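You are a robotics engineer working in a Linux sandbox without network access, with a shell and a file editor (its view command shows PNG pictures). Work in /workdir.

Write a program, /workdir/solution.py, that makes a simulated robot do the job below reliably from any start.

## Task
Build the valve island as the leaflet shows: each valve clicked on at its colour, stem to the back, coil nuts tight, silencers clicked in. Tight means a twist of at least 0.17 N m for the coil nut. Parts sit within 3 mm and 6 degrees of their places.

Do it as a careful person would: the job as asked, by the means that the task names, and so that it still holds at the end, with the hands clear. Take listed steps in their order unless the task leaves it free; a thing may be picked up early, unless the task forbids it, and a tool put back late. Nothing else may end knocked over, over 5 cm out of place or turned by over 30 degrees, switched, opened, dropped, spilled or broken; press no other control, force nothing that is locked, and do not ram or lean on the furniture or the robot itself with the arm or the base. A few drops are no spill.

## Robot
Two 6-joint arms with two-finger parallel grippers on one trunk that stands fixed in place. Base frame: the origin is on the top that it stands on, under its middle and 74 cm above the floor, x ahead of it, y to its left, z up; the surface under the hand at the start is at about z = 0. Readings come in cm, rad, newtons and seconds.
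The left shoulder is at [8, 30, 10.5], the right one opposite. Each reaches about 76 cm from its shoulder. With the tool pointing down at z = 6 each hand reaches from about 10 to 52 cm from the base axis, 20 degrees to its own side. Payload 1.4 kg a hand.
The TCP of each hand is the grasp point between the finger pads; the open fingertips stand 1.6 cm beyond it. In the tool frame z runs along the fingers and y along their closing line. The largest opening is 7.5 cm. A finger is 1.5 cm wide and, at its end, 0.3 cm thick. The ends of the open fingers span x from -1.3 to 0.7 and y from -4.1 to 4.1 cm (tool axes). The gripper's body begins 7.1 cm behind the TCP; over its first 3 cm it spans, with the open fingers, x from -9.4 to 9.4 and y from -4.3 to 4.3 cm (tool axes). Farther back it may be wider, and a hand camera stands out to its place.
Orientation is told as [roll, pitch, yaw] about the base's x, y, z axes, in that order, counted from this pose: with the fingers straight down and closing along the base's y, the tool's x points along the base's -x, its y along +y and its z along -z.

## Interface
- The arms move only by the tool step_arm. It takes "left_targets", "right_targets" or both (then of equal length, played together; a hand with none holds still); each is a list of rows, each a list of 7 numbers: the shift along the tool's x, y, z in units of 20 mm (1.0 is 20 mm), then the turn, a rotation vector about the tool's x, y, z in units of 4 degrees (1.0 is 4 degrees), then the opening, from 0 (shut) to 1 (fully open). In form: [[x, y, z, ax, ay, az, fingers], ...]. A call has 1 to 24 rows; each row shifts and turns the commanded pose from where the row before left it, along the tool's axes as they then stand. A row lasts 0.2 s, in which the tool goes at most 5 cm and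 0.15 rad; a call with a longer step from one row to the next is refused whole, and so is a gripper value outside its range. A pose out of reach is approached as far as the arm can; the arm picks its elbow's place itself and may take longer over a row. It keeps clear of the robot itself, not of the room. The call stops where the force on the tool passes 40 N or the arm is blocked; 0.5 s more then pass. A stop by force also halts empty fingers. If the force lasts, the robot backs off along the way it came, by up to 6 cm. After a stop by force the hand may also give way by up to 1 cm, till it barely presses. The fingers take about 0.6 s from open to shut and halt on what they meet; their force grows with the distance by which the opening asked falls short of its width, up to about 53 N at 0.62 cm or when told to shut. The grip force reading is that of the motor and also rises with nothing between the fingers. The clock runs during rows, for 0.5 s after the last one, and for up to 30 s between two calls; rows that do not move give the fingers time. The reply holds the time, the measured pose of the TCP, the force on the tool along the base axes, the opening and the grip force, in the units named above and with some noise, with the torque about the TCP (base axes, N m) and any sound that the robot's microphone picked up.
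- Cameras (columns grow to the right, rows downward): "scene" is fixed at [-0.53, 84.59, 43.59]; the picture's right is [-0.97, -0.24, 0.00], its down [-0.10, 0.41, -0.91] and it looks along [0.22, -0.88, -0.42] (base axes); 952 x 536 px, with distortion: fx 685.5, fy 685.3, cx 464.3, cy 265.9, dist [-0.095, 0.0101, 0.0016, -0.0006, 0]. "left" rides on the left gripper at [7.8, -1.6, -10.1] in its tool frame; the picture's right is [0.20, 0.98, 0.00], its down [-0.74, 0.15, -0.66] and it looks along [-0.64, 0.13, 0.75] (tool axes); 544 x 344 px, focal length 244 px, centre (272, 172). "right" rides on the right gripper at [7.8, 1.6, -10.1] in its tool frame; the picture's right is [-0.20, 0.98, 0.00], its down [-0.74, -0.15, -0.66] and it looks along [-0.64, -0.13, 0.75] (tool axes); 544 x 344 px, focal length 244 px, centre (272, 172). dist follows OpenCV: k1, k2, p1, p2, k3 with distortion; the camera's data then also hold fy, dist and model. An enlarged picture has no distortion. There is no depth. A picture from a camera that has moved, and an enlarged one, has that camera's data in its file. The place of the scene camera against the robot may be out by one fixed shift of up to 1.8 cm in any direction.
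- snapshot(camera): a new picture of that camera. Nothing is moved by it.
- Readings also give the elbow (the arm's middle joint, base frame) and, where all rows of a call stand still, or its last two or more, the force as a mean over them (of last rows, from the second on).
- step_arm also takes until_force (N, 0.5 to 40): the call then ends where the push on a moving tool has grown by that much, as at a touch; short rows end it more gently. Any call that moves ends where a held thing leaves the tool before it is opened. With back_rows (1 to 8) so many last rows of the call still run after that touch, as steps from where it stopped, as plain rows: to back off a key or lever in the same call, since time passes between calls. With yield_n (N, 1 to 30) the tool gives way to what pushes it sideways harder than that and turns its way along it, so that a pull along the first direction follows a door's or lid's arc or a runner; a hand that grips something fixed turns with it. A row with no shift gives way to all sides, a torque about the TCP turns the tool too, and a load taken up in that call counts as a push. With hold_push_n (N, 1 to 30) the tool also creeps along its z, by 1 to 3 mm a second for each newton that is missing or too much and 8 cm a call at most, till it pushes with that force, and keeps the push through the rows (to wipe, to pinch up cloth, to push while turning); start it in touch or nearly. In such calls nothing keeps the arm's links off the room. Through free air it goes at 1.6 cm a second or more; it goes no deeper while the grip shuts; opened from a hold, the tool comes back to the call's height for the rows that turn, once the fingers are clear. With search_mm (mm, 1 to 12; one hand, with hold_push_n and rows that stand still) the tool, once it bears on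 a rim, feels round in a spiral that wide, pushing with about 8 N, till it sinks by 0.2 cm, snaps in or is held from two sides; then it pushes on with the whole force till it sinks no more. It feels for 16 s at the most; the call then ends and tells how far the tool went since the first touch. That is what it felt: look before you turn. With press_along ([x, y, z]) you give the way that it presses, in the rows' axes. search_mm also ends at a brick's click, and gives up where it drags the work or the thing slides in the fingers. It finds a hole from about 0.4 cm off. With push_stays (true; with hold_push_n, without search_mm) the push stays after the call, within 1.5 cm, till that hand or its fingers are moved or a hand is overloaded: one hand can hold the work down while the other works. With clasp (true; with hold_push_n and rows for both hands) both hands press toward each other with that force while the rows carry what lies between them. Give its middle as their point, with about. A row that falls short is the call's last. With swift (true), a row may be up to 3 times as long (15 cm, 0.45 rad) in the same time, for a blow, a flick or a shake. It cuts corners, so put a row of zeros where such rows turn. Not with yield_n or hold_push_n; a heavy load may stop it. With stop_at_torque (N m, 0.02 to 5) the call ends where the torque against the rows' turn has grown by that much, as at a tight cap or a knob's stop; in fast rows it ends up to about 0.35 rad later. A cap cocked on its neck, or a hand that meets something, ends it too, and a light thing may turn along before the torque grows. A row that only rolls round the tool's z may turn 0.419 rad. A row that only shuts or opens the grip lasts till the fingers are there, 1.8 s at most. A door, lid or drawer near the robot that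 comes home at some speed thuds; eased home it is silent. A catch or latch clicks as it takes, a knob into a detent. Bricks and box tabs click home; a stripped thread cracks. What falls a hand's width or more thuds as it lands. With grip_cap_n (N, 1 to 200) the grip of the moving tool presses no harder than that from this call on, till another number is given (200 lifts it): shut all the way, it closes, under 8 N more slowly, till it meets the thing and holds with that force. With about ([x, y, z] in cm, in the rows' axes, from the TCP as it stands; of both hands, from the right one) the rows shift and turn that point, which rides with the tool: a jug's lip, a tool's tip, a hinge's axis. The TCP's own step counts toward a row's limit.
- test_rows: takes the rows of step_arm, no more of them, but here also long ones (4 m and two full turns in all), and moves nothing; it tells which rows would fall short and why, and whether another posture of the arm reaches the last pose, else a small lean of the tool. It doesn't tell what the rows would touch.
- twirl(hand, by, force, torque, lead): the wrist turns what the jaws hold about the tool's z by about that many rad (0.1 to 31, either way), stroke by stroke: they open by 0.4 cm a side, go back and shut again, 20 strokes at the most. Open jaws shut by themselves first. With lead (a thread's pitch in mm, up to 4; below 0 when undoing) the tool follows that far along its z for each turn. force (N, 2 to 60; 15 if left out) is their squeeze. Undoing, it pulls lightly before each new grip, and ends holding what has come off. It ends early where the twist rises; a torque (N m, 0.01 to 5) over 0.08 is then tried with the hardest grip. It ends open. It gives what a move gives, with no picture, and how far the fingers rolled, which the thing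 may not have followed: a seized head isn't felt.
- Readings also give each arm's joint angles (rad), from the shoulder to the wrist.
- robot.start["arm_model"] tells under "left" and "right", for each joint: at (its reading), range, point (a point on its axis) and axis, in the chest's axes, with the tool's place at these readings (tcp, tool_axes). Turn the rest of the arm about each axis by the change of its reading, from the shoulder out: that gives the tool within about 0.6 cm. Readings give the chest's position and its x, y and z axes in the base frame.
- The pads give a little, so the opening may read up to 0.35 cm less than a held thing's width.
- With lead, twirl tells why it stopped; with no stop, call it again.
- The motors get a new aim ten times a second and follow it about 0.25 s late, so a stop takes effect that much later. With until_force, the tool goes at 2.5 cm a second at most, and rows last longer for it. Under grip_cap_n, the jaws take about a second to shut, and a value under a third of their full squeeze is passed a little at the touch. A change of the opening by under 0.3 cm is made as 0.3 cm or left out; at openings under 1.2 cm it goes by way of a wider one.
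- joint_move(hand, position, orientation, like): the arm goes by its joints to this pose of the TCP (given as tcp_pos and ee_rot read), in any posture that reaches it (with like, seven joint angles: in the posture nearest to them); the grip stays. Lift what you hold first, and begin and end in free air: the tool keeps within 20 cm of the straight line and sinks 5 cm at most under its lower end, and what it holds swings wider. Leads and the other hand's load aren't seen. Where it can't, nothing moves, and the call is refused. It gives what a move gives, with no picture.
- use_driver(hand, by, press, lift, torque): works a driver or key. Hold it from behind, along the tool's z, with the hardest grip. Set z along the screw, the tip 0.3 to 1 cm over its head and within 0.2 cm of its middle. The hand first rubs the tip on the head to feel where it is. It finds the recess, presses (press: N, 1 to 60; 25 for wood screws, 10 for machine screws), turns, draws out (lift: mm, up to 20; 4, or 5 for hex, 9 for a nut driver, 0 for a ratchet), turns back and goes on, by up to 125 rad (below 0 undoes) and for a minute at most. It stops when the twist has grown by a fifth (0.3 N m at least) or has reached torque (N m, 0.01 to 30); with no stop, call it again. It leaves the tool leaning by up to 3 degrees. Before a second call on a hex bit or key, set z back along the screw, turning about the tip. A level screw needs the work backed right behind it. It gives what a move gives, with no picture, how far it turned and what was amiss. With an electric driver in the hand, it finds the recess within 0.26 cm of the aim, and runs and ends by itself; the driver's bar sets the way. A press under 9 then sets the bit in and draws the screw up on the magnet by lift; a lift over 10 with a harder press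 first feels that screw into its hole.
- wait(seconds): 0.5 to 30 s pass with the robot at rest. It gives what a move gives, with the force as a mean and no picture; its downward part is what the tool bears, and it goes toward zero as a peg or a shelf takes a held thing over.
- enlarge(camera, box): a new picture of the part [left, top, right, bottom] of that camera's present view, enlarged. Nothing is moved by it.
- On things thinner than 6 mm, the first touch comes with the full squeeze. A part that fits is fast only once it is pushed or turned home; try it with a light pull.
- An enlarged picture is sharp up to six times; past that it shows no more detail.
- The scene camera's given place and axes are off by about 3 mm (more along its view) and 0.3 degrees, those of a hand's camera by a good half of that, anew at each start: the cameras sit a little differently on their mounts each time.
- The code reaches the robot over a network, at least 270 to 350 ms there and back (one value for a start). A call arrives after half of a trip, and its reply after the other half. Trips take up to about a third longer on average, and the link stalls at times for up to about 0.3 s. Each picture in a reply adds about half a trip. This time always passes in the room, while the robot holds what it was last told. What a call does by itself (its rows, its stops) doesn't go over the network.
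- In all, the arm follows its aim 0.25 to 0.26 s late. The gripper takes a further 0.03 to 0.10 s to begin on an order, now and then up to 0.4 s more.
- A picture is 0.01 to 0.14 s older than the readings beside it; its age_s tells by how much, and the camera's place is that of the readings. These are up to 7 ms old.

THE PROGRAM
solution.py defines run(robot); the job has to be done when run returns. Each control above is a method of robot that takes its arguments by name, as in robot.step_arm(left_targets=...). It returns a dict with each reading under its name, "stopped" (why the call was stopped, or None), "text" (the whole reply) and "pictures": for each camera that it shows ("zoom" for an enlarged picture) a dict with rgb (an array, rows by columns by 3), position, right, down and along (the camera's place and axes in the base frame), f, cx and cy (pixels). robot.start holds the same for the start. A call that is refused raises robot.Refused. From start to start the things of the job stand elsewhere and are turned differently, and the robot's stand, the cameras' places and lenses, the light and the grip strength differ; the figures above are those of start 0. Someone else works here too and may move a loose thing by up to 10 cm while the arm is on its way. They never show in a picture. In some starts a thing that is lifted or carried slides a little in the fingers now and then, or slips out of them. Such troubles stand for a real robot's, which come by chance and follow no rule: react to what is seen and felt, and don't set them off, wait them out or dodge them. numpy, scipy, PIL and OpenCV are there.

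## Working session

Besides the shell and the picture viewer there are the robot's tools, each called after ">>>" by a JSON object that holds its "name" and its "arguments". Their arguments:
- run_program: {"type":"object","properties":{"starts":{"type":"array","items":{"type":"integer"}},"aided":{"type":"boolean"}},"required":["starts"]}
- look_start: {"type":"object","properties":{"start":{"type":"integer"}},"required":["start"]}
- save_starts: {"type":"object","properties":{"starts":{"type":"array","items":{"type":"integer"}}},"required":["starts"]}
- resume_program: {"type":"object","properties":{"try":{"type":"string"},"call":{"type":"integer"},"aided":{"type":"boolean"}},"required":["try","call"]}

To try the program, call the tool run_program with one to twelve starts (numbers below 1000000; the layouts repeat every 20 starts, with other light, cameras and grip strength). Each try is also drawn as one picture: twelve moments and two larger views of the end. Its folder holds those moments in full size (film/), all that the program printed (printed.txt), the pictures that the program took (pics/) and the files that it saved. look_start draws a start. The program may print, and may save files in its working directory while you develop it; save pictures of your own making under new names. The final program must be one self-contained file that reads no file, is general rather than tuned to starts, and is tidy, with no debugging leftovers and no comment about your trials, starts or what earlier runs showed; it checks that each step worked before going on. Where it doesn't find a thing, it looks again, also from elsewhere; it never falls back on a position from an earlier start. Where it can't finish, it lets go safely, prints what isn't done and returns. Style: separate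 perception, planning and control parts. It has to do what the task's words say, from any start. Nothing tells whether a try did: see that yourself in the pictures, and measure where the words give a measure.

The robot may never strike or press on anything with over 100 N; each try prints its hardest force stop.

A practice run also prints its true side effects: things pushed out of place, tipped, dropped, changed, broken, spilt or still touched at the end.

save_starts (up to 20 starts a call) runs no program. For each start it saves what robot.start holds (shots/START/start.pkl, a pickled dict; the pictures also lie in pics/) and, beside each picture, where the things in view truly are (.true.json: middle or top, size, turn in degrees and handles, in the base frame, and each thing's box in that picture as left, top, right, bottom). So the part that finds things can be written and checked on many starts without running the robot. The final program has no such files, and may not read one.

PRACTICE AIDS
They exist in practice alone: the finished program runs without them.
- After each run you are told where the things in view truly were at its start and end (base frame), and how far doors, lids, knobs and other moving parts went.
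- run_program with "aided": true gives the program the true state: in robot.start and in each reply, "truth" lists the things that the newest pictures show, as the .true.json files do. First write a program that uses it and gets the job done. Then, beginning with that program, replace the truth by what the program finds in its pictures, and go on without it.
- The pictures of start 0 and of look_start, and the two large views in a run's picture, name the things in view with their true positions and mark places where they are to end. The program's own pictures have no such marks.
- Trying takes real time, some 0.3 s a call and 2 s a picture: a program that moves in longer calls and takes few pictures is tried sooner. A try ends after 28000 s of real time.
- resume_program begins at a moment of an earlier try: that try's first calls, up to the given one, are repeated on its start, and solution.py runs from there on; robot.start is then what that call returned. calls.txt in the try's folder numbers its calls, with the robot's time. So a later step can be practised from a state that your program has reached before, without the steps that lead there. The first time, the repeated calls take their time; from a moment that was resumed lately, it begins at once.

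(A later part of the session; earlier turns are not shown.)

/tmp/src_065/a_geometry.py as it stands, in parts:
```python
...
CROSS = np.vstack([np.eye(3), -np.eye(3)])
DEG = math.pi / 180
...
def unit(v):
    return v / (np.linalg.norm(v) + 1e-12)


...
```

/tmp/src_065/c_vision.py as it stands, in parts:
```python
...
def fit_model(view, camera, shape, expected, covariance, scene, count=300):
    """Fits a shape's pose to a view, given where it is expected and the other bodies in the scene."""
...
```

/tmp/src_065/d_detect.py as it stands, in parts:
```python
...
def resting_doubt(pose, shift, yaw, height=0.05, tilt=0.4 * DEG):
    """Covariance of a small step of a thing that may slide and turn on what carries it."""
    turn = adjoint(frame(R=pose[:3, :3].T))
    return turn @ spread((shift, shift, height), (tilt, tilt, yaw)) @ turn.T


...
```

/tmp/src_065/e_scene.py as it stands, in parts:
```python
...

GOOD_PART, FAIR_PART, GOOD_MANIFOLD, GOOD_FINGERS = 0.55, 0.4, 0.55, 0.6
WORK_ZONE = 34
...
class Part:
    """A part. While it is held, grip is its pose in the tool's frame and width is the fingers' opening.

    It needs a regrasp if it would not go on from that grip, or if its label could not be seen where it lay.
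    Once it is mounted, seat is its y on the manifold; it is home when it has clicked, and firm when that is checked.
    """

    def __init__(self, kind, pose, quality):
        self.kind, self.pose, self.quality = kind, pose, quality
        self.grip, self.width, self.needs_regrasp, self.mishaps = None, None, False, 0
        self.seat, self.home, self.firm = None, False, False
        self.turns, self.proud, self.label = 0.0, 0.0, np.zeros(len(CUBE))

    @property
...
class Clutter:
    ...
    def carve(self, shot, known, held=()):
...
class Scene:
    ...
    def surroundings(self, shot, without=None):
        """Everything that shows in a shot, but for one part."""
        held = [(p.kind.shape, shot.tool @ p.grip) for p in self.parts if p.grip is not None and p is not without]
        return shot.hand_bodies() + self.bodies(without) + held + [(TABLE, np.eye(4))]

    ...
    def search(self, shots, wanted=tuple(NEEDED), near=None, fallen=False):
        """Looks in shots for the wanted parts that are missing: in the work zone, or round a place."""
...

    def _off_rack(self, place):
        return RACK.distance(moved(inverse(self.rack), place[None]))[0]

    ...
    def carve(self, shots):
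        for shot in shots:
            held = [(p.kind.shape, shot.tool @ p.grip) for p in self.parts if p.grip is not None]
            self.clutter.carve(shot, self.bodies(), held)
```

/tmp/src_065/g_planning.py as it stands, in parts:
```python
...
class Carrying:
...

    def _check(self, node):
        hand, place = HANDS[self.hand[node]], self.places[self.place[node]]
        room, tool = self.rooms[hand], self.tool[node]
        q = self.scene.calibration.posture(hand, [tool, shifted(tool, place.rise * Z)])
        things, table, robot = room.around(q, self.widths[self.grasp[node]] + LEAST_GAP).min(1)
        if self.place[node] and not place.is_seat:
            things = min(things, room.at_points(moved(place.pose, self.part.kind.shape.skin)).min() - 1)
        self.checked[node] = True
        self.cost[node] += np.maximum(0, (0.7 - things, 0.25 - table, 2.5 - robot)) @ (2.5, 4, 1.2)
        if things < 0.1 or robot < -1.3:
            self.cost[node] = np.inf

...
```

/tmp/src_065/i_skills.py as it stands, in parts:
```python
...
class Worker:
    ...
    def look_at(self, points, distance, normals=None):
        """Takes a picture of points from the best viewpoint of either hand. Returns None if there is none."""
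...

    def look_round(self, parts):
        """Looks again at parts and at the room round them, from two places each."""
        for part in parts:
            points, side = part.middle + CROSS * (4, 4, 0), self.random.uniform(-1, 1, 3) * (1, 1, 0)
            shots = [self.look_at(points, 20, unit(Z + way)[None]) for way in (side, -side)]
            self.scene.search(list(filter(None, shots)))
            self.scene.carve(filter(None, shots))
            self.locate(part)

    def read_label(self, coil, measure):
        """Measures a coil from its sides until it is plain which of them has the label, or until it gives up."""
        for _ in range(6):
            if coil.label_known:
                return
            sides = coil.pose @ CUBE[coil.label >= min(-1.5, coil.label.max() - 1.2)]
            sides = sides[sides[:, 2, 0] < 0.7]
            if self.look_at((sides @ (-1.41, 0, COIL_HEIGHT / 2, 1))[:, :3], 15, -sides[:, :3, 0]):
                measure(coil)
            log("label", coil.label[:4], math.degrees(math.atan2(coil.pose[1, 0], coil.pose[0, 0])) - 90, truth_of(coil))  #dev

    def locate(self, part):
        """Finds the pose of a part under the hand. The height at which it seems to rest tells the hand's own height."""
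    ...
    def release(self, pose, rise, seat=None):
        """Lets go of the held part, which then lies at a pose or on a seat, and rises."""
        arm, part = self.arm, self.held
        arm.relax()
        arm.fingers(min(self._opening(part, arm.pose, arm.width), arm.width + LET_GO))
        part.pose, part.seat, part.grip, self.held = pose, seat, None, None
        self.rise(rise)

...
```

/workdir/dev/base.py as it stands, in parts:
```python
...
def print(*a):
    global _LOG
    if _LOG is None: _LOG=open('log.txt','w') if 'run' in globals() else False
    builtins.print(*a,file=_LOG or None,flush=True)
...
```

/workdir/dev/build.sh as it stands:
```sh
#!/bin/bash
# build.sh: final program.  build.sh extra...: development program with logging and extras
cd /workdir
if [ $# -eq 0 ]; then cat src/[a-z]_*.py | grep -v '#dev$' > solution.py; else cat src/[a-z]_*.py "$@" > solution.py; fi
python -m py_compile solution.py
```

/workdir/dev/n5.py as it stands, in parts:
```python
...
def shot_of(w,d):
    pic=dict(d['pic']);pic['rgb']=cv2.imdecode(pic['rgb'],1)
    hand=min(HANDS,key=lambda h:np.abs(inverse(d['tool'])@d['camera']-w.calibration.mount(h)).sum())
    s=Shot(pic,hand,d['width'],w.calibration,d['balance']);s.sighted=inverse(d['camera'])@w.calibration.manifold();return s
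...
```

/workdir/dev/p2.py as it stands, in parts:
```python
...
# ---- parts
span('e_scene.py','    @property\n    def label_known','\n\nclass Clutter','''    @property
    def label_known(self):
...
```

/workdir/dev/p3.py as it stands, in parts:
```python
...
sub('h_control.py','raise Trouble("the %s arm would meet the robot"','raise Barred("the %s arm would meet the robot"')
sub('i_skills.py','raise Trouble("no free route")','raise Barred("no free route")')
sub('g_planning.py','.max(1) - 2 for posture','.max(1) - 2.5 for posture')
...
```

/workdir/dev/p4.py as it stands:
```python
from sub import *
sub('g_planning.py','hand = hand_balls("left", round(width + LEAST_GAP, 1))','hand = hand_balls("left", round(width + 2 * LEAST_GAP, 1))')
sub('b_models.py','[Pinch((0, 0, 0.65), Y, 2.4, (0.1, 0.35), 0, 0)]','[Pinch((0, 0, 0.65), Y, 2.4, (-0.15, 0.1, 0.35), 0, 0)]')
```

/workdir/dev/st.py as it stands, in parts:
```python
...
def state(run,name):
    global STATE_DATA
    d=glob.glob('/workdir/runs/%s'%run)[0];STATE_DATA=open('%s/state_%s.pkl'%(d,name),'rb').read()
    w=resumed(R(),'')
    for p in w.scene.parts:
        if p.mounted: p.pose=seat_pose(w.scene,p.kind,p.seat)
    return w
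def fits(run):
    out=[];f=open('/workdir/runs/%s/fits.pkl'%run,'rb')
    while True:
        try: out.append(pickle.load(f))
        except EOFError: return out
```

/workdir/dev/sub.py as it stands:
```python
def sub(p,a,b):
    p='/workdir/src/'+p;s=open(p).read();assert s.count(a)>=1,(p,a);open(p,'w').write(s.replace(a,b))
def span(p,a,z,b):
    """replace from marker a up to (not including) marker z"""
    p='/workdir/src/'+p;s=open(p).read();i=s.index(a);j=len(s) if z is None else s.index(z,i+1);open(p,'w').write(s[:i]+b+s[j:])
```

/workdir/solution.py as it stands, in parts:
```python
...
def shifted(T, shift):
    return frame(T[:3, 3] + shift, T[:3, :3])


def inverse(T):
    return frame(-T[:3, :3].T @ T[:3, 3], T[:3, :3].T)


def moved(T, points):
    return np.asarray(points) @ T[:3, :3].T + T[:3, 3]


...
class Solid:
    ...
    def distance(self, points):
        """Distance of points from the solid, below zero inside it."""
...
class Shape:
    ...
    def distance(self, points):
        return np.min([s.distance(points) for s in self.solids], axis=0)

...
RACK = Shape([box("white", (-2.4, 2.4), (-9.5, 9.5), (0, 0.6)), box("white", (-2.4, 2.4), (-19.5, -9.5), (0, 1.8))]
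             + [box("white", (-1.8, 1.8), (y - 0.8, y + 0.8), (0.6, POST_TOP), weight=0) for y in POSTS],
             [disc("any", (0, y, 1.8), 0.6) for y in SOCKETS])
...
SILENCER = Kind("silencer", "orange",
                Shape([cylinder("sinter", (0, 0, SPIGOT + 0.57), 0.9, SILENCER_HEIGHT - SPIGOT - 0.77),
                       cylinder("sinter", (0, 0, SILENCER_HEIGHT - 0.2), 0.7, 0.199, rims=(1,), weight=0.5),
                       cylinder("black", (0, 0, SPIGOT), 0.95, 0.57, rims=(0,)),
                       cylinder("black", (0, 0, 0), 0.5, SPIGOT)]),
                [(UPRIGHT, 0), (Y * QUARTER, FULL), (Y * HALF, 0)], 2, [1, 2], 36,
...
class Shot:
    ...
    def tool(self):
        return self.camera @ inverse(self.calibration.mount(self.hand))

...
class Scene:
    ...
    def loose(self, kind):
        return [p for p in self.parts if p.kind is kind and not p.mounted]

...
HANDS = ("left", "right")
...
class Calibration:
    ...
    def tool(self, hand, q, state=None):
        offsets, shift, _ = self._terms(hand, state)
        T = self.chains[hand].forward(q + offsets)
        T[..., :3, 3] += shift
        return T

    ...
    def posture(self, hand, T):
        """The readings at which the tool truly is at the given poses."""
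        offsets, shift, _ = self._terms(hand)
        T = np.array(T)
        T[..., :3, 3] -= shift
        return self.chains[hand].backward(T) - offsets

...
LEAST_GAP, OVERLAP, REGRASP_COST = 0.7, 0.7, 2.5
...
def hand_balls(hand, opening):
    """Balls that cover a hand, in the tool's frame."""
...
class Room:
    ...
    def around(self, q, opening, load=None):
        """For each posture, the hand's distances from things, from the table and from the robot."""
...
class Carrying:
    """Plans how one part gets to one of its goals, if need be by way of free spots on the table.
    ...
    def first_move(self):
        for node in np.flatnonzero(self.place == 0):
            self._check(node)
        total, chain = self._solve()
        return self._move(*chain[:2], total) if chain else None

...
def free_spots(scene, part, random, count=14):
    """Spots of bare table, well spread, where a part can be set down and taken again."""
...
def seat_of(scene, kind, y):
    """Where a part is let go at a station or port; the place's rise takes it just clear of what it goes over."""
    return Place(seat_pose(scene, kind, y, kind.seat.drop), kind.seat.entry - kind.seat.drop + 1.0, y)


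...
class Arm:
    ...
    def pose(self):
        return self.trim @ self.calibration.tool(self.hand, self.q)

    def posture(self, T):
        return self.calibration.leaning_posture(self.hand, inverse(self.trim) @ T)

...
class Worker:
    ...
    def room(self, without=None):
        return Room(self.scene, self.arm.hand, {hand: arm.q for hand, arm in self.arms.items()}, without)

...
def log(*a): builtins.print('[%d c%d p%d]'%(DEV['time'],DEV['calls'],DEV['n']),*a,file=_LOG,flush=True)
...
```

```bash
cd /workdir/dev; cp final_065.py ../solution.py; grep -n "STATE" ../runs/067_start188/log.txt | tail -15 | cut -c1-80; cat st.py; cat > n13.py <<'E'
from st import *
import glob
names=[l.split('STATE ')[1].strip() for l in open('/workdir/runs/067_start188/log.txt') if 'STATE' in l]
for run,name in [('067_start188',names[-13]),('067_start188',names[-12]),('067_start188',names[-1]),('059_start148','p13')]:
    try: w=state(run,name)
    except Exception as e: print(run,name,e);continue
    sc=w.scene;p=sc.loose(SILENCER)[0];print(run,name,p.middle,p.pose[:3,2],'rack',sc.rack[:3,3],np.degrees(np.arctan2(sc.rack[1,0],sc.rack[0,0])))
    c=Carrying(sc,p,[seat_of(sc,SILENCER,10.85)],np.zeros((3,3)),free_spots(sc,p,w.random))
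    rows=[]
    for node in np.flatnonzero(c.place==0):
        hand=HANDS[c.hand[node]];room=c.rooms[hand];tool=c.tool[node];wd=c.widths[c.grasp[node]]
        q=sc.calibration.posture(hand,[tool,shifted(tool,c.places[0].rise*Z)])
        a=room.around(q,wd+LEAST_GAP).min(1)
        cover=hand_balls(hand,round(wd+LEAST_GAP,1));pts=moved(tool,cover[:,:3])
        cl=(sc.clutter.distance(pts)-0.2-cover[:,3]).min();rk=(RACK.distance(moved(inverse(sc.rack),pts))-cover[:,3]).min()
        rows.append((a[0],hand,wd,int(np.degrees(np.arccos(-tool[2,2]))),np.round(a,2),round(cl,2),round(rk,2)))
    rows.sort(key=lambda r:-r[0])
    for r in rows[:5]: print('  ',r[1:])
    print('   best side',[r[1:] for r in rows if r[2]<2][:2])
    t=time.time();m=c.first_move();print('  move',m and m.cost,time.time()-t)
E
python n13.py
```

```text
206:[1441 c627 p96] STATE p11
252:[1786 c751 p109] STATE p12
265:[1835 c780 p114] STATE p13
267:[1846 c788 p117] STATE t788
269:[1854 c795 p120] STATE t795
271:[1864 c802 p123] STATE t802
273:[1873 c809 p126] STATE t809
275:[1885 c816 p129] STATE t816
277:[1894 c823 p132] STATE t823
279:[1903 c830 p135] STATE t830
281:[1912 c837 p138] STATE t837
283:[1921 c844 p141] STATE t844
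285:[1930 c851 p144] STATE t851
287:[1939 c858 p147] STATE t858
289:[1948 c865 p150] STATE t865
from lib import *
_l=open('/workdir/dev/logp.py').read()
DEV={}
exec(_l[_l.index('def load_state'):_l.index('def err(')].replace('Spy(robot)','robot'))
class R: start=None
def state(run,name):
    global STATE_DATA
    d=glob.glob('/workdir/runs/%s'%run)[0];STATE_DATA=open('%s/state_%s.pkl'%(d,name),'rb').read()
    w=resumed(R(),'')
    for p in w.scene.parts:
        if p.mounted: p.pose=seat_pose(w.scene,p.kind,p.seat)
    return w
def fits(run):
    out=[];f=open('/workdir/runs/%s/fits.pkl'%run,'rb')
    while True:
        try: out.append(pickle.load(f))
        except EOFError: return out
067_start188 p13 [44.039  0.836  0.911] [0.337 0.942 0.   ] rack [47.743 13.027 -0.066] 0.04843455319625597
   ('right', np.float64(5.0), 9, array([-0.11,  0.52, 16.12]), np.float64(8.93), np.float64(0.35))
   ('right', np.float64(5.0), 9, array([-0.18,  0.15, 16.12]), np.float64(4.53), np.float64(-0.18))
   ('right', np.float64(5.0), 9, array([-0.2 ,  0.13, 16.12]), np.float64(8.7), np.float64(0.29))
   ('left', np.float64(1.8), 12, array([-0.4 ,  0.08, 16.12]), np.float64(8.19), np.float64(-0.4))
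   ('left', np.float64(1.8), 9, array([-0.4 ,  0.16, 16.12]), np.float64(8.3), np.float64(-0.4))
   best side [('left', np.float64(1.8), 12, array([-0.4 ,  0.08, 16.12]), np.float64(8.19), np.float64(-0.4)), ('left', np.float64(1.8), 9, array([-0.4 ,  0.16, 16.12]), np.float64(8.3), np.float64(-0.4))]
  move None 0.2045612335205078
067_start188 t788 [44.36   0.726  0.911] [ 0.343  0.939 -0.001] rack [47.743 13.027 -0.066] 0.04843455319625597
   ('right', np.float64(5.0), 9, array([ 0.02,  0.52, 16.12]), np.float64(8.66), np.float64(0.02))
   ('right', np.float64(5.0), 9, array([-0.05,  0.13, 16.12]), np.float64(8.44), np.float64(-0.05))
   ('right', np.float64(5.0), 19, array([-0.44,  0.52, 16.12]), np.float64(6.09), np.float64(-0.44))
   ('right', np.float64(5.0), 19, array([-0.54,  0.65, 16.12]), np.float64(5.83), np.float64(-0.54))
   ('right', np.float64(1.8), 44, array([-0.57,  0.13, 16.12]), np.float64(7.95), np.float64(-0.57))
   best side [('right', np.float64(1.8), 44, array([-0.57,  0.13, 16.12]), np.float64(7.95), np.float64(-0.57)), ('left', np.float64(1.8), 22, array([-0.61,  0.22, 16.12]), np.float64(6.56), np.float64(-0.61))]
  move None 0.20087623596191406
067_start188 t865 [44.247  0.847  0.911] [0.342 0.94  0.008] rack [47.743 13.027 -0.066] 0.04843455319625597
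   ('right', np.float64(5.0), 10, array([-0.04,  0.49, 16.12]), np.float64(8.79), np.float64(0.13))
   ('right', np.float64(5.0), 10, array([-0.06,  0.1 , 16.12]), np.float64(8.56), np.float64(0.07))
   ('right', np.float64(5.0), 10, array([-0.23,  0.51, 16.12]), np.float64(4.62), np.float64(-0.23))
   ('right', np.float64(5.0), 10, array([-0.3 ,  0.11, 16.12]), np.float64(4.37), np.float64(-0.3))
   ('right', np.float64(5.0), 20, array([-0.42,  0.48, 16.12]), np.float64(6.24), np.float64(-0.42))
   best side [('left', np.float64(1.8), 22, array([-0.55,  0.22, 16.12]), np.float64(6.7), np.float64(-0.55)), ('right', np.float64(1.8), 45, array([-0.56,  0.13, 16.12]), np.float64(8.07), np.float64(-0.56))]
  move None 0.2094743251800537
059_start148 p13 [43.995  0.755  0.906] [0.326 0.945 0.   ] rack [47.829 12.879 -0.055] 0.11882265612778248
   ('right', np.float64(5.0), 9, array([ 0.15,  0.53, 16.12]), np.float64(5.25), np.float64(0.15))
   ('right', np.float64(5.0), 9, array([ 0.01,  0.12, 16.12]), np.float64(8.72), np.float64(0.45))
   ('right', np.float64(5.0), 9, array([-0.04,  0.52, 16.12]), np.float64(8.95), np.float64(0.52))
   ('right', np.float64(5.0), 9, array([-0.22,  0.14, 16.12]), np.float64(5.02), np.float64(-0.22))
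   ('left', np.float64(1.8), 9, array([-0.26,  0.15, 16.12]), np.float64(8.83), np.float64(-0.26))
   best side [('left', np.float64(1.8), 9, array([-0.26,  0.15, 16.12]), np.float64(8.83), np.float64(-0.26)), ('right', np.float64(1.8), 45, array([-0.3 ,  0.13, 16.12]), np.float64(8.79), np.float64(-0.3))]
  move 10.551761170249824 1.225689172744751
```

```bash
cd /workdir/dev; cat n5.py | head -30; sed -n '/^def keep/,/^def show/p' logp.py; sed -n '/^class Shot/,/^def fit_part/p' ../src/d_detect.py | head -90; grep -n "def resting_doubt" -A8 ../src/*.py; grep -n "^def fit_model" -A45 ../src/c_vision.py
```

```text
from st import *
def shot_of(w,d):
    pic=dict(d['pic']);pic['rgb']=cv2.imdecode(pic['rgb'],1)
    hand=min(HANDS,key=lambda h:np.abs(inverse(d['tool'])@d['camera']-w.calibration.mount(h)).sum())
    s=Shot(pic,hand,d['width'],w.calibration,d['balance']);s.sighted=inverse(d['camera'])@w.calibration.manifold();return s
if __name__=='__main__':
  ims=[]
  for run,n in (('061_start100',31),('061_start101',25),('061_start101',40),('061_start103',26),('061_start101',36),('061_start102',31)):
    w=state(run,'survey');d=[d for d in fits(run) if d['n']==n and d['name']=='coil nut'][0];s=shot_of(w,d)
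    P=min((p for k,p in d['parts'] if k=='coil nut'),key=lambda p:np.linalg.norm(p[:3,3]-d['pose'][:3,3]))
    others=s.hand_bodies()+[(TABLE,np.eye(4))]
    fs=[fit_part(s,NUT.shape,P,resting_doubt(P,a,b*DEG,.3,DEG),others) for a,b in ((.4,6),(.7,12))]+[fit_leaning(s,NUT,P,others)]
    print(run,n,['%.2f'%f.quality for f in fs]);ims.append(label(draw(s.view,[fs[1]]),'%s %d'%(run,n)))
  sheet(ims,3)
def keep(shot,picture):
    DEV['n']+=1;shot.n=DEV['n'];shot.fits=[];shot.truth=DEV['truth'];shot.picture=picture
_NAMES={'black gasket':'gasket','solenoid coil':'coil'}
def truth_of(part,pose=None):
    c=moved(part.pose if pose is None else pose,part.kind.shape.middle)
    o=[o for o in DEV['truth'] if _NAMES.get(o['name'],o['name'])==part.kind.name]
    if not o: return ''
    o=min(o,key=lambda o:np.linalg.norm(c-o['centre']))
    return 'TRUTH %s yaw %s tilt %s err %s'%(o['centre'],o['yaw'],o['tilt'],c-o['centre'])
def show(shot,fit,name='manifold'):
class Shot:
    """A picture from a hand's camera, with the arm's posture and opening when it was taken."""

    def __init__(self, picture, hand, width, calibration, balance=None):
        self.hand, self.width, self.calibration = hand, width, calibration
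        self.view = View(picture, balance)
        self.q = calibration.chains[hand].backward(read_camera(picture) @ inverse(calibration.mounts[hand]))
        self.colours = Colours(cv2.GaussianBlur(self.view.rgb, (0, 0), max(0.6, self.view.f / 400)))
        self.sighted = None

    @property
    def camera(self):
        """The camera's true pose: by the manifold where that was sighted, else by the calibration."""
        if self.sighted is None:
            return self.calibration.camera(self.hand, self.q)
        return self.calibration.manifold() @ inverse(self.sighted)

    @property
    def tool(self):
        return self.camera @ inverse(self.calibration.mount(self.hand))

    def correct(self, shift):
        """Takes the camera to be elsewhere, by a shift, than was thought."""
        self.sighted = inverse(shifted(self.camera, shift)) @ self.calibration.manifold()

    def hand_bodies(self):
        return hand_bodies(self.tool, self.width)

    def pixels(self, points):
        return self.view.project(moved(inverse(self.camera), points))

    def rays(self, pixels):
        return self.view.rays(pixels) @ self.camera[:3, :3].T

    def on_level(self, pixels, height):
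        rays, eye = self.rays(pixels), self.camera[:3, 3]
        return eye + rays * (height - eye[2]) / np.minimum(rays[:, 2:], -1e-3)

    def sees(self, points, bodies=()):
        """Which points lie in the picture, hidden neither by the hand nor by other bodies."""
        offsets = np.atleast_2d(points) - self.camera[:3, 3]
        distance = np.linalg.norm(offsets, axis=1)
        depth = cast(self.hand_bodies() + list(bodies), self.camera[:3, 3], offsets / distance[:, None])[0]
        return self.view.inside(self.pixels(np.atleast_2d(points)), 2) & (depth > distance - 0.2)

    def covered(self, bodies, margin=1, but=()):
        """A mask of the pixels that bodies cover, but for their faces of some materials."""
        columns, rows = np.meshgrid(*(np.arange(2, n, 4) for n in self.view.size))
        what = cast(bodies, self.camera[:3, 3], self.rays(np.c_[columns.ravel(), rows.ravel()]))[1]
        mask = ~np.isin(materials(bodies, what), ("none", *but)).reshape(rows.shape)
        mask = cv2.dilate(mask.astype(np.uint8), np.ones((2 * margin + 1,) * 2))
        return cv2.resize(mask, tuple(self.view.size.tolist()), interpolation=cv2.INTER_NEAREST) > 0


def round_kernel(size):
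    return cv2.getStructuringElement(cv2.MORPH_ELLIPSE, (size, size))


def patches(shot, colour, hidden, height=1.5, narrowest=1.5, largest=45):
    """The middles of the patches of a colour, as places at a height above the table."""
    grid = np.stack(np.meshgrid(*(np.arange(a, b, 0.2) for a, b in zip(FIELD_LOW, FIELD_HIGH)), indexing="ij"), -1)
    pixels = shot.pixels(np.dstack([grid, np.full(grid.shape[:2], height)]))
    like = shot.view.sample(pixels, (shot.colours.like(colour) * ~hidden).astype(np.float32))
    mask = ((like > 0.4) & shot.view.inside(pixels)).astype(np.uint8)
    if narrowest:
        mask = cv2.morphologyEx(mask, cv2.MORPH_CLOSE, round_kernel(7))
        mask = cv2.morphologyEx(mask, cv2.MORPH_OPEN, round_kernel(int(narrowest / 0.2)))
    _, _, stats, middles = cv2.connectedComponentsWithStats(mask)
    return [np.r_[FIELD_LOW + 0.2 * middle[::-1], height]
            for area, middle in zip(stats[1:, cv2.CC_STAT_AREA] * 0.04, middles[1:]) if 0.4 < area < largest]


def manifold_guesses(shot):
    """Poses and colour orders of the manifold, from pairs of coloured tabs that have the mat before them."""
    hidden, mat = shot.covered(shot.hand_bodies(), 0), shot.colours.like("mat").astype(np.float32)
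    tabs = {c: [p for p in patches(shot, c, hidden, DECK - 0.2, 0, 9)
                if shot.view.sample(shot.pixels(p - np.outer((1.5, 2, 3), X))[None], mat).max() > 0.5] for c in COLOURS}
    for order in itertools.permutations(COLOURS):
        for i, j in itertools.combinations(range(3), 2):
            for first, second in itertools.product(tabs[order[i]], tabs[order[j]]):
                row = first - second
                if abs(np.linalg.norm(row) / (STATIONS[i] - STATIONS[j]) - 1) < 0.17 and row[1] > 2 * abs(row[0]):
                    R = about(2, math.atan2(-row[0], row[1]))
                    middle = (first + second) * (0.5, 0.5, 0) + R @ (3.4, -(STATIONS[i] + STATIONS[j]) / 2, 0)
                    yield frame(middle, R), order


class Window:
    """A coarse grid of pixels round a place, on which the colours of a shape at rest are tried."""

../src/d_detect.py:155:def resting_doubt(pose, shift, yaw, height=0.05, tilt=0.4 * DEG):
../src/d_detect.py-156-    """Covariance of a small step of a thing that may slide and turn on what carries it."""
../src/d_detect.py-157-    turn = adjoint(frame(R=pose[:3, :3].T))
../src/d_detect.py-158-    return turn @ spread((shift, shift, height), (tilt, tilt, yaw)) @ turn.T
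../src/d_detect.py-159-
../src/d_detect.py-160-
../src/d_detect.py-161-def colour_agreement(shot, shape, pose, others):
../src/d_detect.py-162-    """The share of a shape's picture that has the right colours, its area in pixels, and the share that is in sight."""
../src/d_detect.py-163-    corners = shot.pixels(moved(pose, shape.corners))
219:def fit_model(view, camera, shape, expected, covariance, scene, count=300):
220-    """Fits a shape's pose to a view, given where it is expected and the other bodies in the scene."""
221-    random = np.random.default_rng(0)
222-    information = np.linalg.inv(covariance)
223-    pose, open_range = expected, covariance
224-    result = Fit(expected, covariance)
225-    for attempt in range(3):
226-        local = inverse(camera) @ pose
227-        pixel = np.linalg.norm(moved(local, shape.middle)) / view.f
228-        reach = math.sqrt(open_range.diagonal()[:3].max() + open_range.diagonal()[3:].max() * shape.reach ** 2) / pixel
229-        edges = Edges(view, camera, shape, pose, scene, 2.2 * reach + 3, count)
230-        if len(edges.points) < 12:
231-            return result
232-        before = pose
233-        if attempt < 2:
234-            pose = pose @ from_step(best_step(edges, pose, open_range, random))
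235-        for blur in (2.0, 1.5, 1.2, 1.0, 1.0):
236-            offsets, slope = edges.linearised(pose)
237-            miss, worth = edges.nearest(offsets, blur)
238-            weight = worth * edges.weights / (0.6 ** 2 + (0.015 / pixel) ** 2) / max(1, len(miss) / 40)
239-            normal = information + slope.T @ (slope * weight[:, None])
240-            pull = slope.T @ (weight * miss) + information @ to_step(inverse(pose) @ expected)
241-            pose = pose @ from_step(np.linalg.solve(normal, pull))
242-        offsets, slope = edges.linearised(pose)
243-        worth = edges.nearest(offsets, max(1.2, 0.04 / pixel))[1]
244-        result = Fit(pose, np.linalg.inv(normal), worth @ edges.weights / edges.weights.sum(), len(worth), edges)
245-        change = np.abs(offsets - edges.linearised(before)[0]).mean()
246-        if change < 1.0:
247-            break
248-        open_range = np.linalg.inv(information + slope.T @ slope / (len(slope) * (0.3 * change + 1) ** 2))
249-    return result
```

```bash
cd /workdir/dev; cat > n14.py <<'E'
from n5 import *
run='067_start188';w=state(run,'p13');sc=w.scene;R0=sc.rack.copy();ims=[]
seen=set()
for d in fits(run):
    if d['n']>114 and d['n'] not in seen:
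        seen.add(d['n']);s=shot_of(w,d)
        others=[b for b in sc.surroundings(s) if b[0] is not RACK]
        f=fit_model(s.view,s.camera,RACK,R0,resting_doubt(R0,0.4,1.5*DEG),others)
        sil=moved(d['pose'],SILENCER.body) if d['name']=='silencer' else ''
        print(d['n'],d['name'],'q %.2f'%f.quality,f.count,np.round(f.pose[:3,3],2),'yaw %.1f'%np.degrees(np.arctan2(f.pose[1,0],f.pose[0,0])),'edge at part',np.round(moved(f.pose,np.array([-2.4,-11,0])),2),sil)
import glob,re
T={}
for dd in sorted(glob.glob('/workdir/runs/059_*')):
    r=dd.split('/')[-1];w=state(r,'survey');sc=w.scene
    print(r,None if sc.rack is None else np.round((inverse(sc.manifold)@sc.rack)[:3,3],2))
E
python n14.py
```

```text
115 manifold q 0.86 114 [48.06 12.9  -0.08] yaw 0.6 edge at part [45.78  1.87 -0.21] 
116 manifold q 0.78 161 [48.46 12.74 -0.03] yaw -0.4 edge at part [45.99  1.75 -0.04] 
117 silencer q 0.61 273 [48.42 12.72 -0.03] yaw 0.1 edge at part [46.04  1.72 -0.09] [44.36   0.726  0.882]
118 manifold q 0.88 133 [48.43 12.69 -0.07] yaw -0.1 edge at part [46.01  1.69 -0.13] 
119 manifold q 0.83 101 [48.23 12.81 -0.03] yaw 0.1 edge at part [45.85  1.81 -0.07] 
120 silencer q 0.59 220 [48.26 12.79 -0.05] yaw 0.4 edge at part [45.93  1.78 -0.13] [44.26   0.759  0.829]
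121 manifold q 0.79 136 [48.07 12.82 -0.06] yaw 0.2 edge at part [45.72  1.81 -0.11] 
122 manifold q 0.86 121 [48.2  12.82 -0.04] yaw 0.2 edge at part [45.83  1.82 -0.07] 
123 silencer q 0.71 207 [48.14 12.82 -0.01] yaw 0.2 edge at part [45.78  1.81 -0.02] [44.238  0.779  0.828]
124 manifold q 0.82 124 [48.1  12.84 -0.05] yaw 0.3 edge at part [45.75  1.83 -0.09] 
125 manifold q 0.83 116 [48.32 12.64 -0.07] yaw 0.1 edge at part [45.93  1.64 -0.17] 
126 silencer q 0.71 139 [48.43 12.61 -0.04] yaw -0.5 edge at part [45.94  1.64 -0.13] [44.307  0.632  0.731]
127 manifold q 0.88 155 [48.2  12.85 -0.07] yaw 0.3 edge at part [45.85  1.84 -0.11] 
128 manifold q 0.80 132 [48.3  12.66 -0.08] yaw -0.1 edge at part [45.88  1.67 -0.17] 
129 silencer q 0.79 182 [48.35 12.65 -0.05] yaw -0.3 edge at part [45.89  1.66 -0.11] [44.256  0.628  0.679]
130 manifold q 0.88 112 [48.04 12.54 -0.09] yaw 0.4 edge at part [45.71  1.53 -0.2 ] 
131 manifold q 0.84 96 [48.28 12.67 -0.09] yaw 0.1 edge at part [45.89  1.66 -0.23] 
132 silencer q 0.86 171 [48.37 12.63 -0.06] yaw -0.3 edge at part [45.9   1.64 -0.15] [44.266  0.641  0.666]
133 manifold q 0.88 106 [48.16 12.59 -0.08] yaw 0.3 edge at part [45.81  1.58 -0.21] 
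134 manifold q 0.82 137 [48.17 12.84 -0.05] yaw 0.2 edge at part [45.8   1.84 -0.11] 
135 silencer q 0.79 205 [48.26 12.81 -0.05] yaw -0.2 edge at part [45.83  1.82 -0.14] [44.171  0.814  0.791]
136 manifold q 0.91 105 [48.29 12.62 -0.06] yaw 0.2 edge at part [45.92  1.62 -0.15] 
137 manifold q 0.91 139 [48.26 12.87 -0.03] yaw -0.1 edge at part [45.85  1.87 -0.06] 
138 silencer q 0.66 225 [48.27 12.86 -0.06] yaw 0.4 edge at part [45.96  1.85 -0.14] [44.261  0.835  0.847]
139 manifold q 0.85 106 [48.25 12.62 -0.07] yaw 0.4 edge at part [45.92  1.6  -0.16] 
140 manifold q 0.84 116 [48.19 12.8  -0.04] yaw 0.2 edge at part [45.83  1.79 -0.08] 
141 silencer q 0.65 232 [48.21 12.79 -0.06] yaw 0.4 edge at part [45.9   1.77 -0.12] [44.238  0.759  0.819]
142 manifold q 0.82 123 [48.24 12.63 -0.08] yaw -0.1 edge at part [45.82  1.64 -0.16] 
143 manifold q 0.79 156 [48.31 12.75 -0.05] yaw -0.3 edge at part [45.86  1.76 -0.07] 
144 silencer q 0.74 267 [48.32 12.7  -0.05] yaw 0.1 edge at part [45.93  1.7  -0.14] [44.178  0.78   0.924]
145 manifold q 0.83 117 [48.37 12.59 -0.04] yaw -0.0 edge at part [45.97  1.59 -0.08] 
146 manifold q 0.80 170 [48.27 12.83 -0.06] yaw -0.2 edge at part [45.84  1.84 -0.09] 
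147 silencer q 0.78 253 [48.32 12.77 -0.07] yaw -0.1 edge at part [45.9   1.78 -0.15] [44.159  0.879  0.901]
148 manifold q 0.86 116 [48.34 12.62 -0.04] yaw 0.0 edge at part [45.95  1.62 -0.1 ] 
149 manifold q 0.76 117 [48.29 12.87 -0.05] yaw 0.1 edge at part [45.91  1.86 -0.12] 
150 silencer q 0.61 208 [48.32 12.86 -0.04] yaw -0.2 edge at part [45.89  1.86 -0.07] [44.247  0.847  0.83 ]
059_start145 [19.1   4.93  0.06]
059_start146 [18.92  4.99 -0.02]
059_start147 [19.23  4.94  0.  ]
059_start148 [18.77  5.1  -0.05]
059_start149 [18.79  5.07 -0.02]
059_start150 [19.05  4.97 -0.01]
059_start151 [18.84  5.07 -0.  ]
059_start152 [18.98  5.03  0.  ]
059_start153 [19.01  5.   -0.02]
059_start154 [19.15  4.88 -0.02]
059_start155 [18.93  5.02 -0.02]
059_start156 [18.91  4.97 -0.03]
```

```bash
cd /workdir/dev; cat > ed.py <<'E'
from sub import *
sub('e_scene.py','''    It needs a regrasp if it would not go on from that grip, or if its label could not be seen where it lay.
''','''    It needs a regrasp if it would not go on from that grip, or if its label could not be seen where it lay.
    While it lies loose, cramped counts how often there was no room to grip it.
''')
sub('e_scene.py','''        self.grip, self.width, self.needs_regrasp, self.mishaps = None, None, False, 0
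''','''        self.grip, self.width, self.needs_regrasp, self.mishaps, self.cramped = None, None, False, 0, 0
''')
sub('e_scene.py','''    def _off_rack(self, place):
''','''    def sight_rack(self, shot):
        """Measures the rack anew, if a shot shows it well."""
        if self.rack is not None:
            others = [body for body in self.surroundings(shot) if body[0] is not RACK]
            fit = fit_model(shot.view, shot.camera, RACK, self.rack, resting_doubt(self.rack, 0.4, 1.5 * DEG), others)
            if fit.quality > GOOD_RACK and fit.count > 80:
                self.rack = fit.pose

    def _off_rack(self, place):
''')
sub('e_scene.py','GOOD_PART, FAIR_PART, GOOD_MANIFOLD, GOOD_FINGERS = 0.55, 0.4, 0.55, 0.6','GOOD_PART, FAIR_PART, GOOD_MANIFOLD, GOOD_RACK, GOOD_FINGERS = 0.55, 0.4, 0.55, 0.7, 0.6')
span('i_skills.py','    def look_round(self, parts):','    def read_label','''    def look_round(self, parts):
        """Looks again at parts that cannot be gripped and at the room round them, from two places each."""
        for part in parts:
            points, side = part.middle + CROSS * (4, 4, 0), self.random.uniform(-1, 1, 3) * (1, 1, 0)
            shots = list(filter(None, [self.look_at(points, 20, unit(Z + way)[None]) for way in (side, -side)]))
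            for shot in shots:
                self.scene.sight_rack(shot)
            self.scene.search(shots)
            self.scene.carve(shots)
            self.locate(part)
            part.cramped += 1

''')
sub('i_skills.py','''        part.pose, part.seat, part.grip, self.held = pose, seat, None, None
''','''        part.pose, part.seat, part.grip, part.cramped, self.held = pose, seat, None, 0, None
''')
sub('g_planning.py','''    def _check(self, node):
''','''    def _check(self, node):
        """Costs a node by the room it has. Where a part lies cramped, the fingers may at last brush what is near."""
''')
sub('g_planning.py','''        if things < 0.1 or robot < -1.3:
''','''        brush = 0 if self.place[node] else 0.15 * np.clip(self.part.cramped - 1, 0, 3)
        if things < 0.1 - brush or robot < -1.3:
''')
E
python ed.py; cd ..; dev/build.sh dev/logp.py; grep -n "\.rack\b" -r src | cut -c1-140; sed -n '/^def load_state/,/^def err/p' dev/logp.py; cat dev/e21.py | head -20
```

```text
src/e_scene.py:108:        self.colours, self.manifold_shape, self.rack = None, None, None
src/e_scene.py:116:        return [(self.manifold_shape, self.manifold)] + ([] if self.rack is None else [(RACK, self.rack)])
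src/e_scene.py:259:        at_rack = kind is GASKET if self.rack is None else self._off_rack(place) < 2.5
src/e_scene.py:354:            self.rack = pose
src/e_scene.py:359:        if self.rack is not None:
src/e_scene.py:361:            fit = fit_model(shot.view, shot.camera, RACK, self.rack, resting_doubt(self.rack, 0.4, 1.5 * DEG), others)
src/e_scene.py:363:                self.rack = fit.pose
src/e_scene.py:366:        return RACK.distance(moved(inverse(self.rack), place[None]))[0]
def load_state(w,data):
    c=pickle.loads(data);sc=w.scene
    for h,d in c['cal'].pop('chains').items(): w.calibration.chains[h].__dict__.update(d)
    w.calibration.__dict__.update(c['cal']);sc.colours=c['colours'];sc.manifold_shape=manifold_shape(sc.colours);sc.rack=c['rack']
    sc.clutter.unseen=np.unpackbits(c['unseen'])[:sc.clutter.unseen.size].reshape(sc.clutter.unseen.shape)>0;w.balance=c['balance'];w.lenses=c['lens']
    K={k.name:k for k in NEEDED}
    for d in c['parts']:
        p=Part(K[d['kind']],None,0);m=d.pop('mounted',False);p.__dict__.update(d);p.firm=d.get("firm",d.get("tight") and d.get("seat") is not None);p.seat=min(STATIONS,key=lambda y:abs(y-(inverse(sc.manifold)@p.pose)[1,3])) if m else p.seat;p.kind=K[d['kind']];p.label=np.r_[p.label,[-9.]*(24-len(p.label))];sc.parts.append(p)
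        if p.grip is not None: w.held=p
    for h,d in c['arms'].items(): w.arms[h].friction.__dict__.update(d.pop('fr'));w.arms[h].__dict__.update(d)
    w.arm=w.arms[c.get('hand',max(HANDS,key=lambda h:np.abs(w.arms[h].q-PARKED).max()))];sc.last_seen={K[k]:v for k,v in c.get('last',[])}
    DEV['calls']=c['calls'];DEV['n']=c['n']
def resumed(robot,path):
    import copy
    data=STATE_DATA
    w=Fitter.__new__(Fitter);w.robot=robot=Spy(robot);cal=w.calibration=Calibration.__new__(Calibration);cal.chains={h:Chain.__new__(Chain) for h in HANDS}
    w.scene=Scene(cal);w.random=np.random.default_rng(0);w.held=None;w.arms={};w.gauges=collections.defaultdict(TwistGauge);w.squarings=collections.Counter();w.measure_fingers=lambda:None
    for h in HANDS:
        a=w.arms[h]=Arm.__new__(Arm);a.robot=robot;a.hand=h;a.calibration=cal;a.chain=cal.chains[h];a.friction=Friction();a.clicked=False;a.trim=np.eye(4);a.reply=robot.start;a.twist=0
    load_state(w,data);return w
def err(w,arm,seat):

def _tip_once(self):
    f,scene=self.fitter,self.scene
    if f.held is None:
        if scene.missing(NUT): f.find(NUT)
        nuts=[p for p in scene.loose(NUT) if p.overturned]
        log('nuts',[(p.middle,p.pose[2,2]) for p in scene.loose(NUT)])
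        if not nuts: return False
        move=plan_move(scene,nuts,[seat_of(scene,NUT,0)],f.random,np.clip(self.attempt-1,0,3))
        if move is None: raise Trouble('no plan')
        f.take(move);move=adapted(scene,move)
    else: move=None
    move=move or plan_held(scene,f.held,f.arm.hand,f.arm.width,[seat_of(scene,NUT,0)],f.random)
    if move is None:
        f.lay_down();raise Trouble('cannot')
    log('tipping to',move.place.pose[:3,3],move.place.pose[2,2],'tilt',np.degrees(np.arccos(-move.put[2,2])))
    f.set_down(move)
    f.shoot(moved(move.part.pose,CROSS*4));log('after',move.part.middle,move.part.pose[2,2],truth_of(move.part))
    return True
def _test(self):
```

>>> {"name": "run_program", "arguments": {"starts": [188,208], "aided": true}}

```text
start 188: the program ran to its end; ended at 2111 s after 932 calls; force stops 0; side effects: none; picture: runs/068_start188/film.png
truly, at the start (base frame, cm): black gasket middle [48.2, 18.8, 1.6], turned -90.0 degrees; solenoid coil middle [11.5, -7.1, 1.4], turned -133.0 degrees; black gasket middle [48.2, 12.8, 1.6], turned -90.0 degrees; black gasket middle [48.2, 6.8, 1.6], turned -90.0 degrees; solenoid coil middle [36.1, -7.3, 1.4], turned -72.0 degrees; red valve middle [38.9, 7.3, 3.4], turned -117.0 degrees; coil nut middle [22.0, 26.0, 0.7], turned -169.0 degrees; yellow valve middle [38.1, 18.9, 1.6], turned -178.0 degrees; coil nut middle [32.4, 28.7, 0.7], turned 59.0 degrees; blue valve middle [39.2, 13.3, 3.4], turned -90.0 degrees; coil nut middle [41.4, 31.2, 0.7], turned 124.0 degrees; silencer middle [43.9, -0.1, 0.9], turned 70.0 degrees; silencer middle [42.9, -11.7, 0.9], turned 179.0 degrees; new element middle [25.7, -29.0, 1.7], turned -90.0 degrees; baffle nut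 middle [25.7, -42.0, 9.4], turned -90.0 degrees; air filter leaflet middle [52.6, -44.0, 13.3], turned -90.0 degrees
truly, at the end (base frame, cm): black gasket middle [29.2, 13.6, 2.8], turned -91.0 degrees; solenoid coil middle [30.2, 13.6, 7.4], turned -91.0 degrees; black gasket middle [29.2, 2.0, 2.8], turned -90.0 degrees; solenoid coil middle [30.2, 7.8, 7.4], turned -91.0 degrees; black gasket middle [29.2, 7.8, 2.8], turned -90.0 degrees; solenoid coil middle [30.2, 2.0, 7.4], turned -92.0 degrees; red valve middle [29.2, 13.6, 6.4], turned -91.0 degrees; coil nut middle [30.2, 2.0, 9.5], turned -160.0 degrees; yellow valve middle [29.2, 7.8, 6.4], turned -91.0 degrees; coil nut middle [30.2, 7.8, 9.5], turned -25.0 degrees; blue valve middle [29.2, 2.0, 6.4], turned -91.0 degrees; coil nut middle [30.2, 13.6, 9.5], turned 76.0 degrees; silencer middle [29.2, 18.6, 3.7], turned 92.0 degrees; silencer middle [29.2, -3.0, 3.7], turned -53.0 degrees; filter bowl middle [25.7, -42.0, 8.2], turned -90.0 degrees; bowl guard middle [25.7, -42.0, 7.7], turned -90.0 degrees
Setback: the left arm was stopped: stopped in row 10 (left hand): the held thing left the tool; the commanded pose is now the measured one
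Setback: no silencer can be gripped
The valve island is built.

start 208: the program ran to its end; ended at 1953 s after 858 calls; force stops 0; side effects: none; picture: runs/068_start208/film.png
truly, at the start (base frame, cm): black gasket middle [48.2, 18.8, 1.6], turned -90.0 degrees; solenoid coil middle [11.5, -7.1, 1.4], turned -133.0 degrees; black gasket middle [48.2, 12.8, 1.6], turned -90.0 degrees; black gasket middle [48.2, 6.8, 1.6], turned -90.0 degrees; solenoid coil middle [36.1, -7.3, 1.4], turned -72.0 degrees; red valve middle [38.9, 7.3, 3.4], turned -117.0 degrees; coil nut middle [22.0, 26.0, 0.7], turned -169.0 degrees; yellow valve middle [38.1, 18.9, 1.6], turned -178.0 degrees; coil nut middle [32.4, 28.7, 0.7], turned 59.0 degrees; blue valve middle [39.2, 13.3, 3.4], turned -90.0 degrees; coil nut middle [41.4, 31.2, 0.7], turned 124.0 degrees; silencer middle [43.9, -0.1, 0.9], turned 70.0 degrees; silencer middle [42.9, -11.7, 0.9], turned 179.0 degrees; new element middle [25.7, -29.0, 1.7], turned -90.0 degrees; baffle nut middle [25.7, -42.0, 9.4], turned -90.0 degrees; air filter leaflet middle [52.6, -44.0, 13.3], turned -90.0 degrees
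truly, at the end (base frame, cm): black gasket middle [29.2, 7.8, 2.8], turned 90.0 degrees; solenoid coil middle [30.2, 13.6, 7.4], turned -89.0 degrees; black gasket middle [29.2, 2.0, 2.8], turned -91.0 degrees; solenoid coil middle [30.2, 1.9, 7.4], turned -91.0 degrees; black gasket middle [29.2, 13.6, 2.8], turned -91.0 degrees; solenoid coil middle [30.2, 7.8, 7.4], turned -91.0 degrees; red valve middle [29.2, 13.6, 6.4], turned -91.0 degrees; coil nut middle [30.2, 2.0, 9.5], turned -60.0 degrees; yellow valve middle [29.2, 7.8, 6.4], turned -91.0 degrees; coil nut middle [30.3, 7.8, 9.5], turned -17.0 degrees; blue valve middle [29.2, 2.0, 6.4], turned -91.0 degrees; coil nut middle [30.2, 13.6, 9.5], turned 121.0 degrees; silencer middle [29.2, 18.6, 3.7], turned 108.0 degrees; silencer middle [29.2, -3.0, 3.7], turned -48.0 degrees; valve head body middle [29.9, 55.0, 3.3], turned -90.0 degrees; scrap tray middle [26.7, -58.5, 1.5], turned -90.0 degrees
Setback: the yellow valve has moved
The valve island is built.
```

```bash
cd /workdir; grep -h "take silencer\|TROUBLE no sil" runs/068_*/log.txt | cut -c1-160; dev/build.sh; awk 'length>120{print FILENAME": "FNR}' solution.py; grep -c "#dev" solution.py; cp solution.py dev/final_069.py; rm -rf /tmp/src_069; cp -r src /tmp/src_069
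```

```text
[1908 c828 p122] take silencer right shift [ 0.18 -0.28 -0.01] tilt 45 open 3.8 sag -0.05 q 0.82 TRUTH [42.9, -11.7, 0.9] yaw 179.0 tilt 91 err [-0.05 -0.19  0.
[1961 c860 p129] TROUBLE no silencer can be gripped
[1979 c866 p130] take silencer right shift [ 0.05 -0.04  0.01] tilt 10 open 5.7 sag -0.05 q 0.82 TRUTH [43.9, -0.1, 0.9] yaw 70.0 tilt 91 err [-0.    0.08  0.01
[2046 c899 p133] take silencer left shift [ 0.04 -0.46 -0.01] tilt 38 open 3.8 sag 0.06 q 0.87 TRUTH [20.1, 6.6, 0.9] yaw -6.0 tilt 91 err [-0.24 -0.12  0.05] -
[1781 c766 p117] take silencer right shift [ 0.34 -0.23 -0.01] tilt 45 open 3.8 sag -0.01 q 0.82 TRUTH [42.9, -11.7, 0.9] yaw 179.0 tilt 91 err [ 0.07 -0.22  0.
[1835 c797 p122] take silencer right shift [ 0.15 -0.07 -0.  ] tilt 9 open 5.7 sag -0.13 q 0.77 TRUTH [43.9, -0.1, 0.9] yaw 70.0 tilt 91 err [ 0.   -0.04  0.02]
[1889 c827 p125] take silencer left shift [-0.41 -0.51 -0.02] tilt 46 open 3.8 sag 0.44 q 0.77 TRUTH [26.2, -19.9, 0.9] yaw 55.0 tilt 91 err [ 0.09 -0.35  0.06]
0
```

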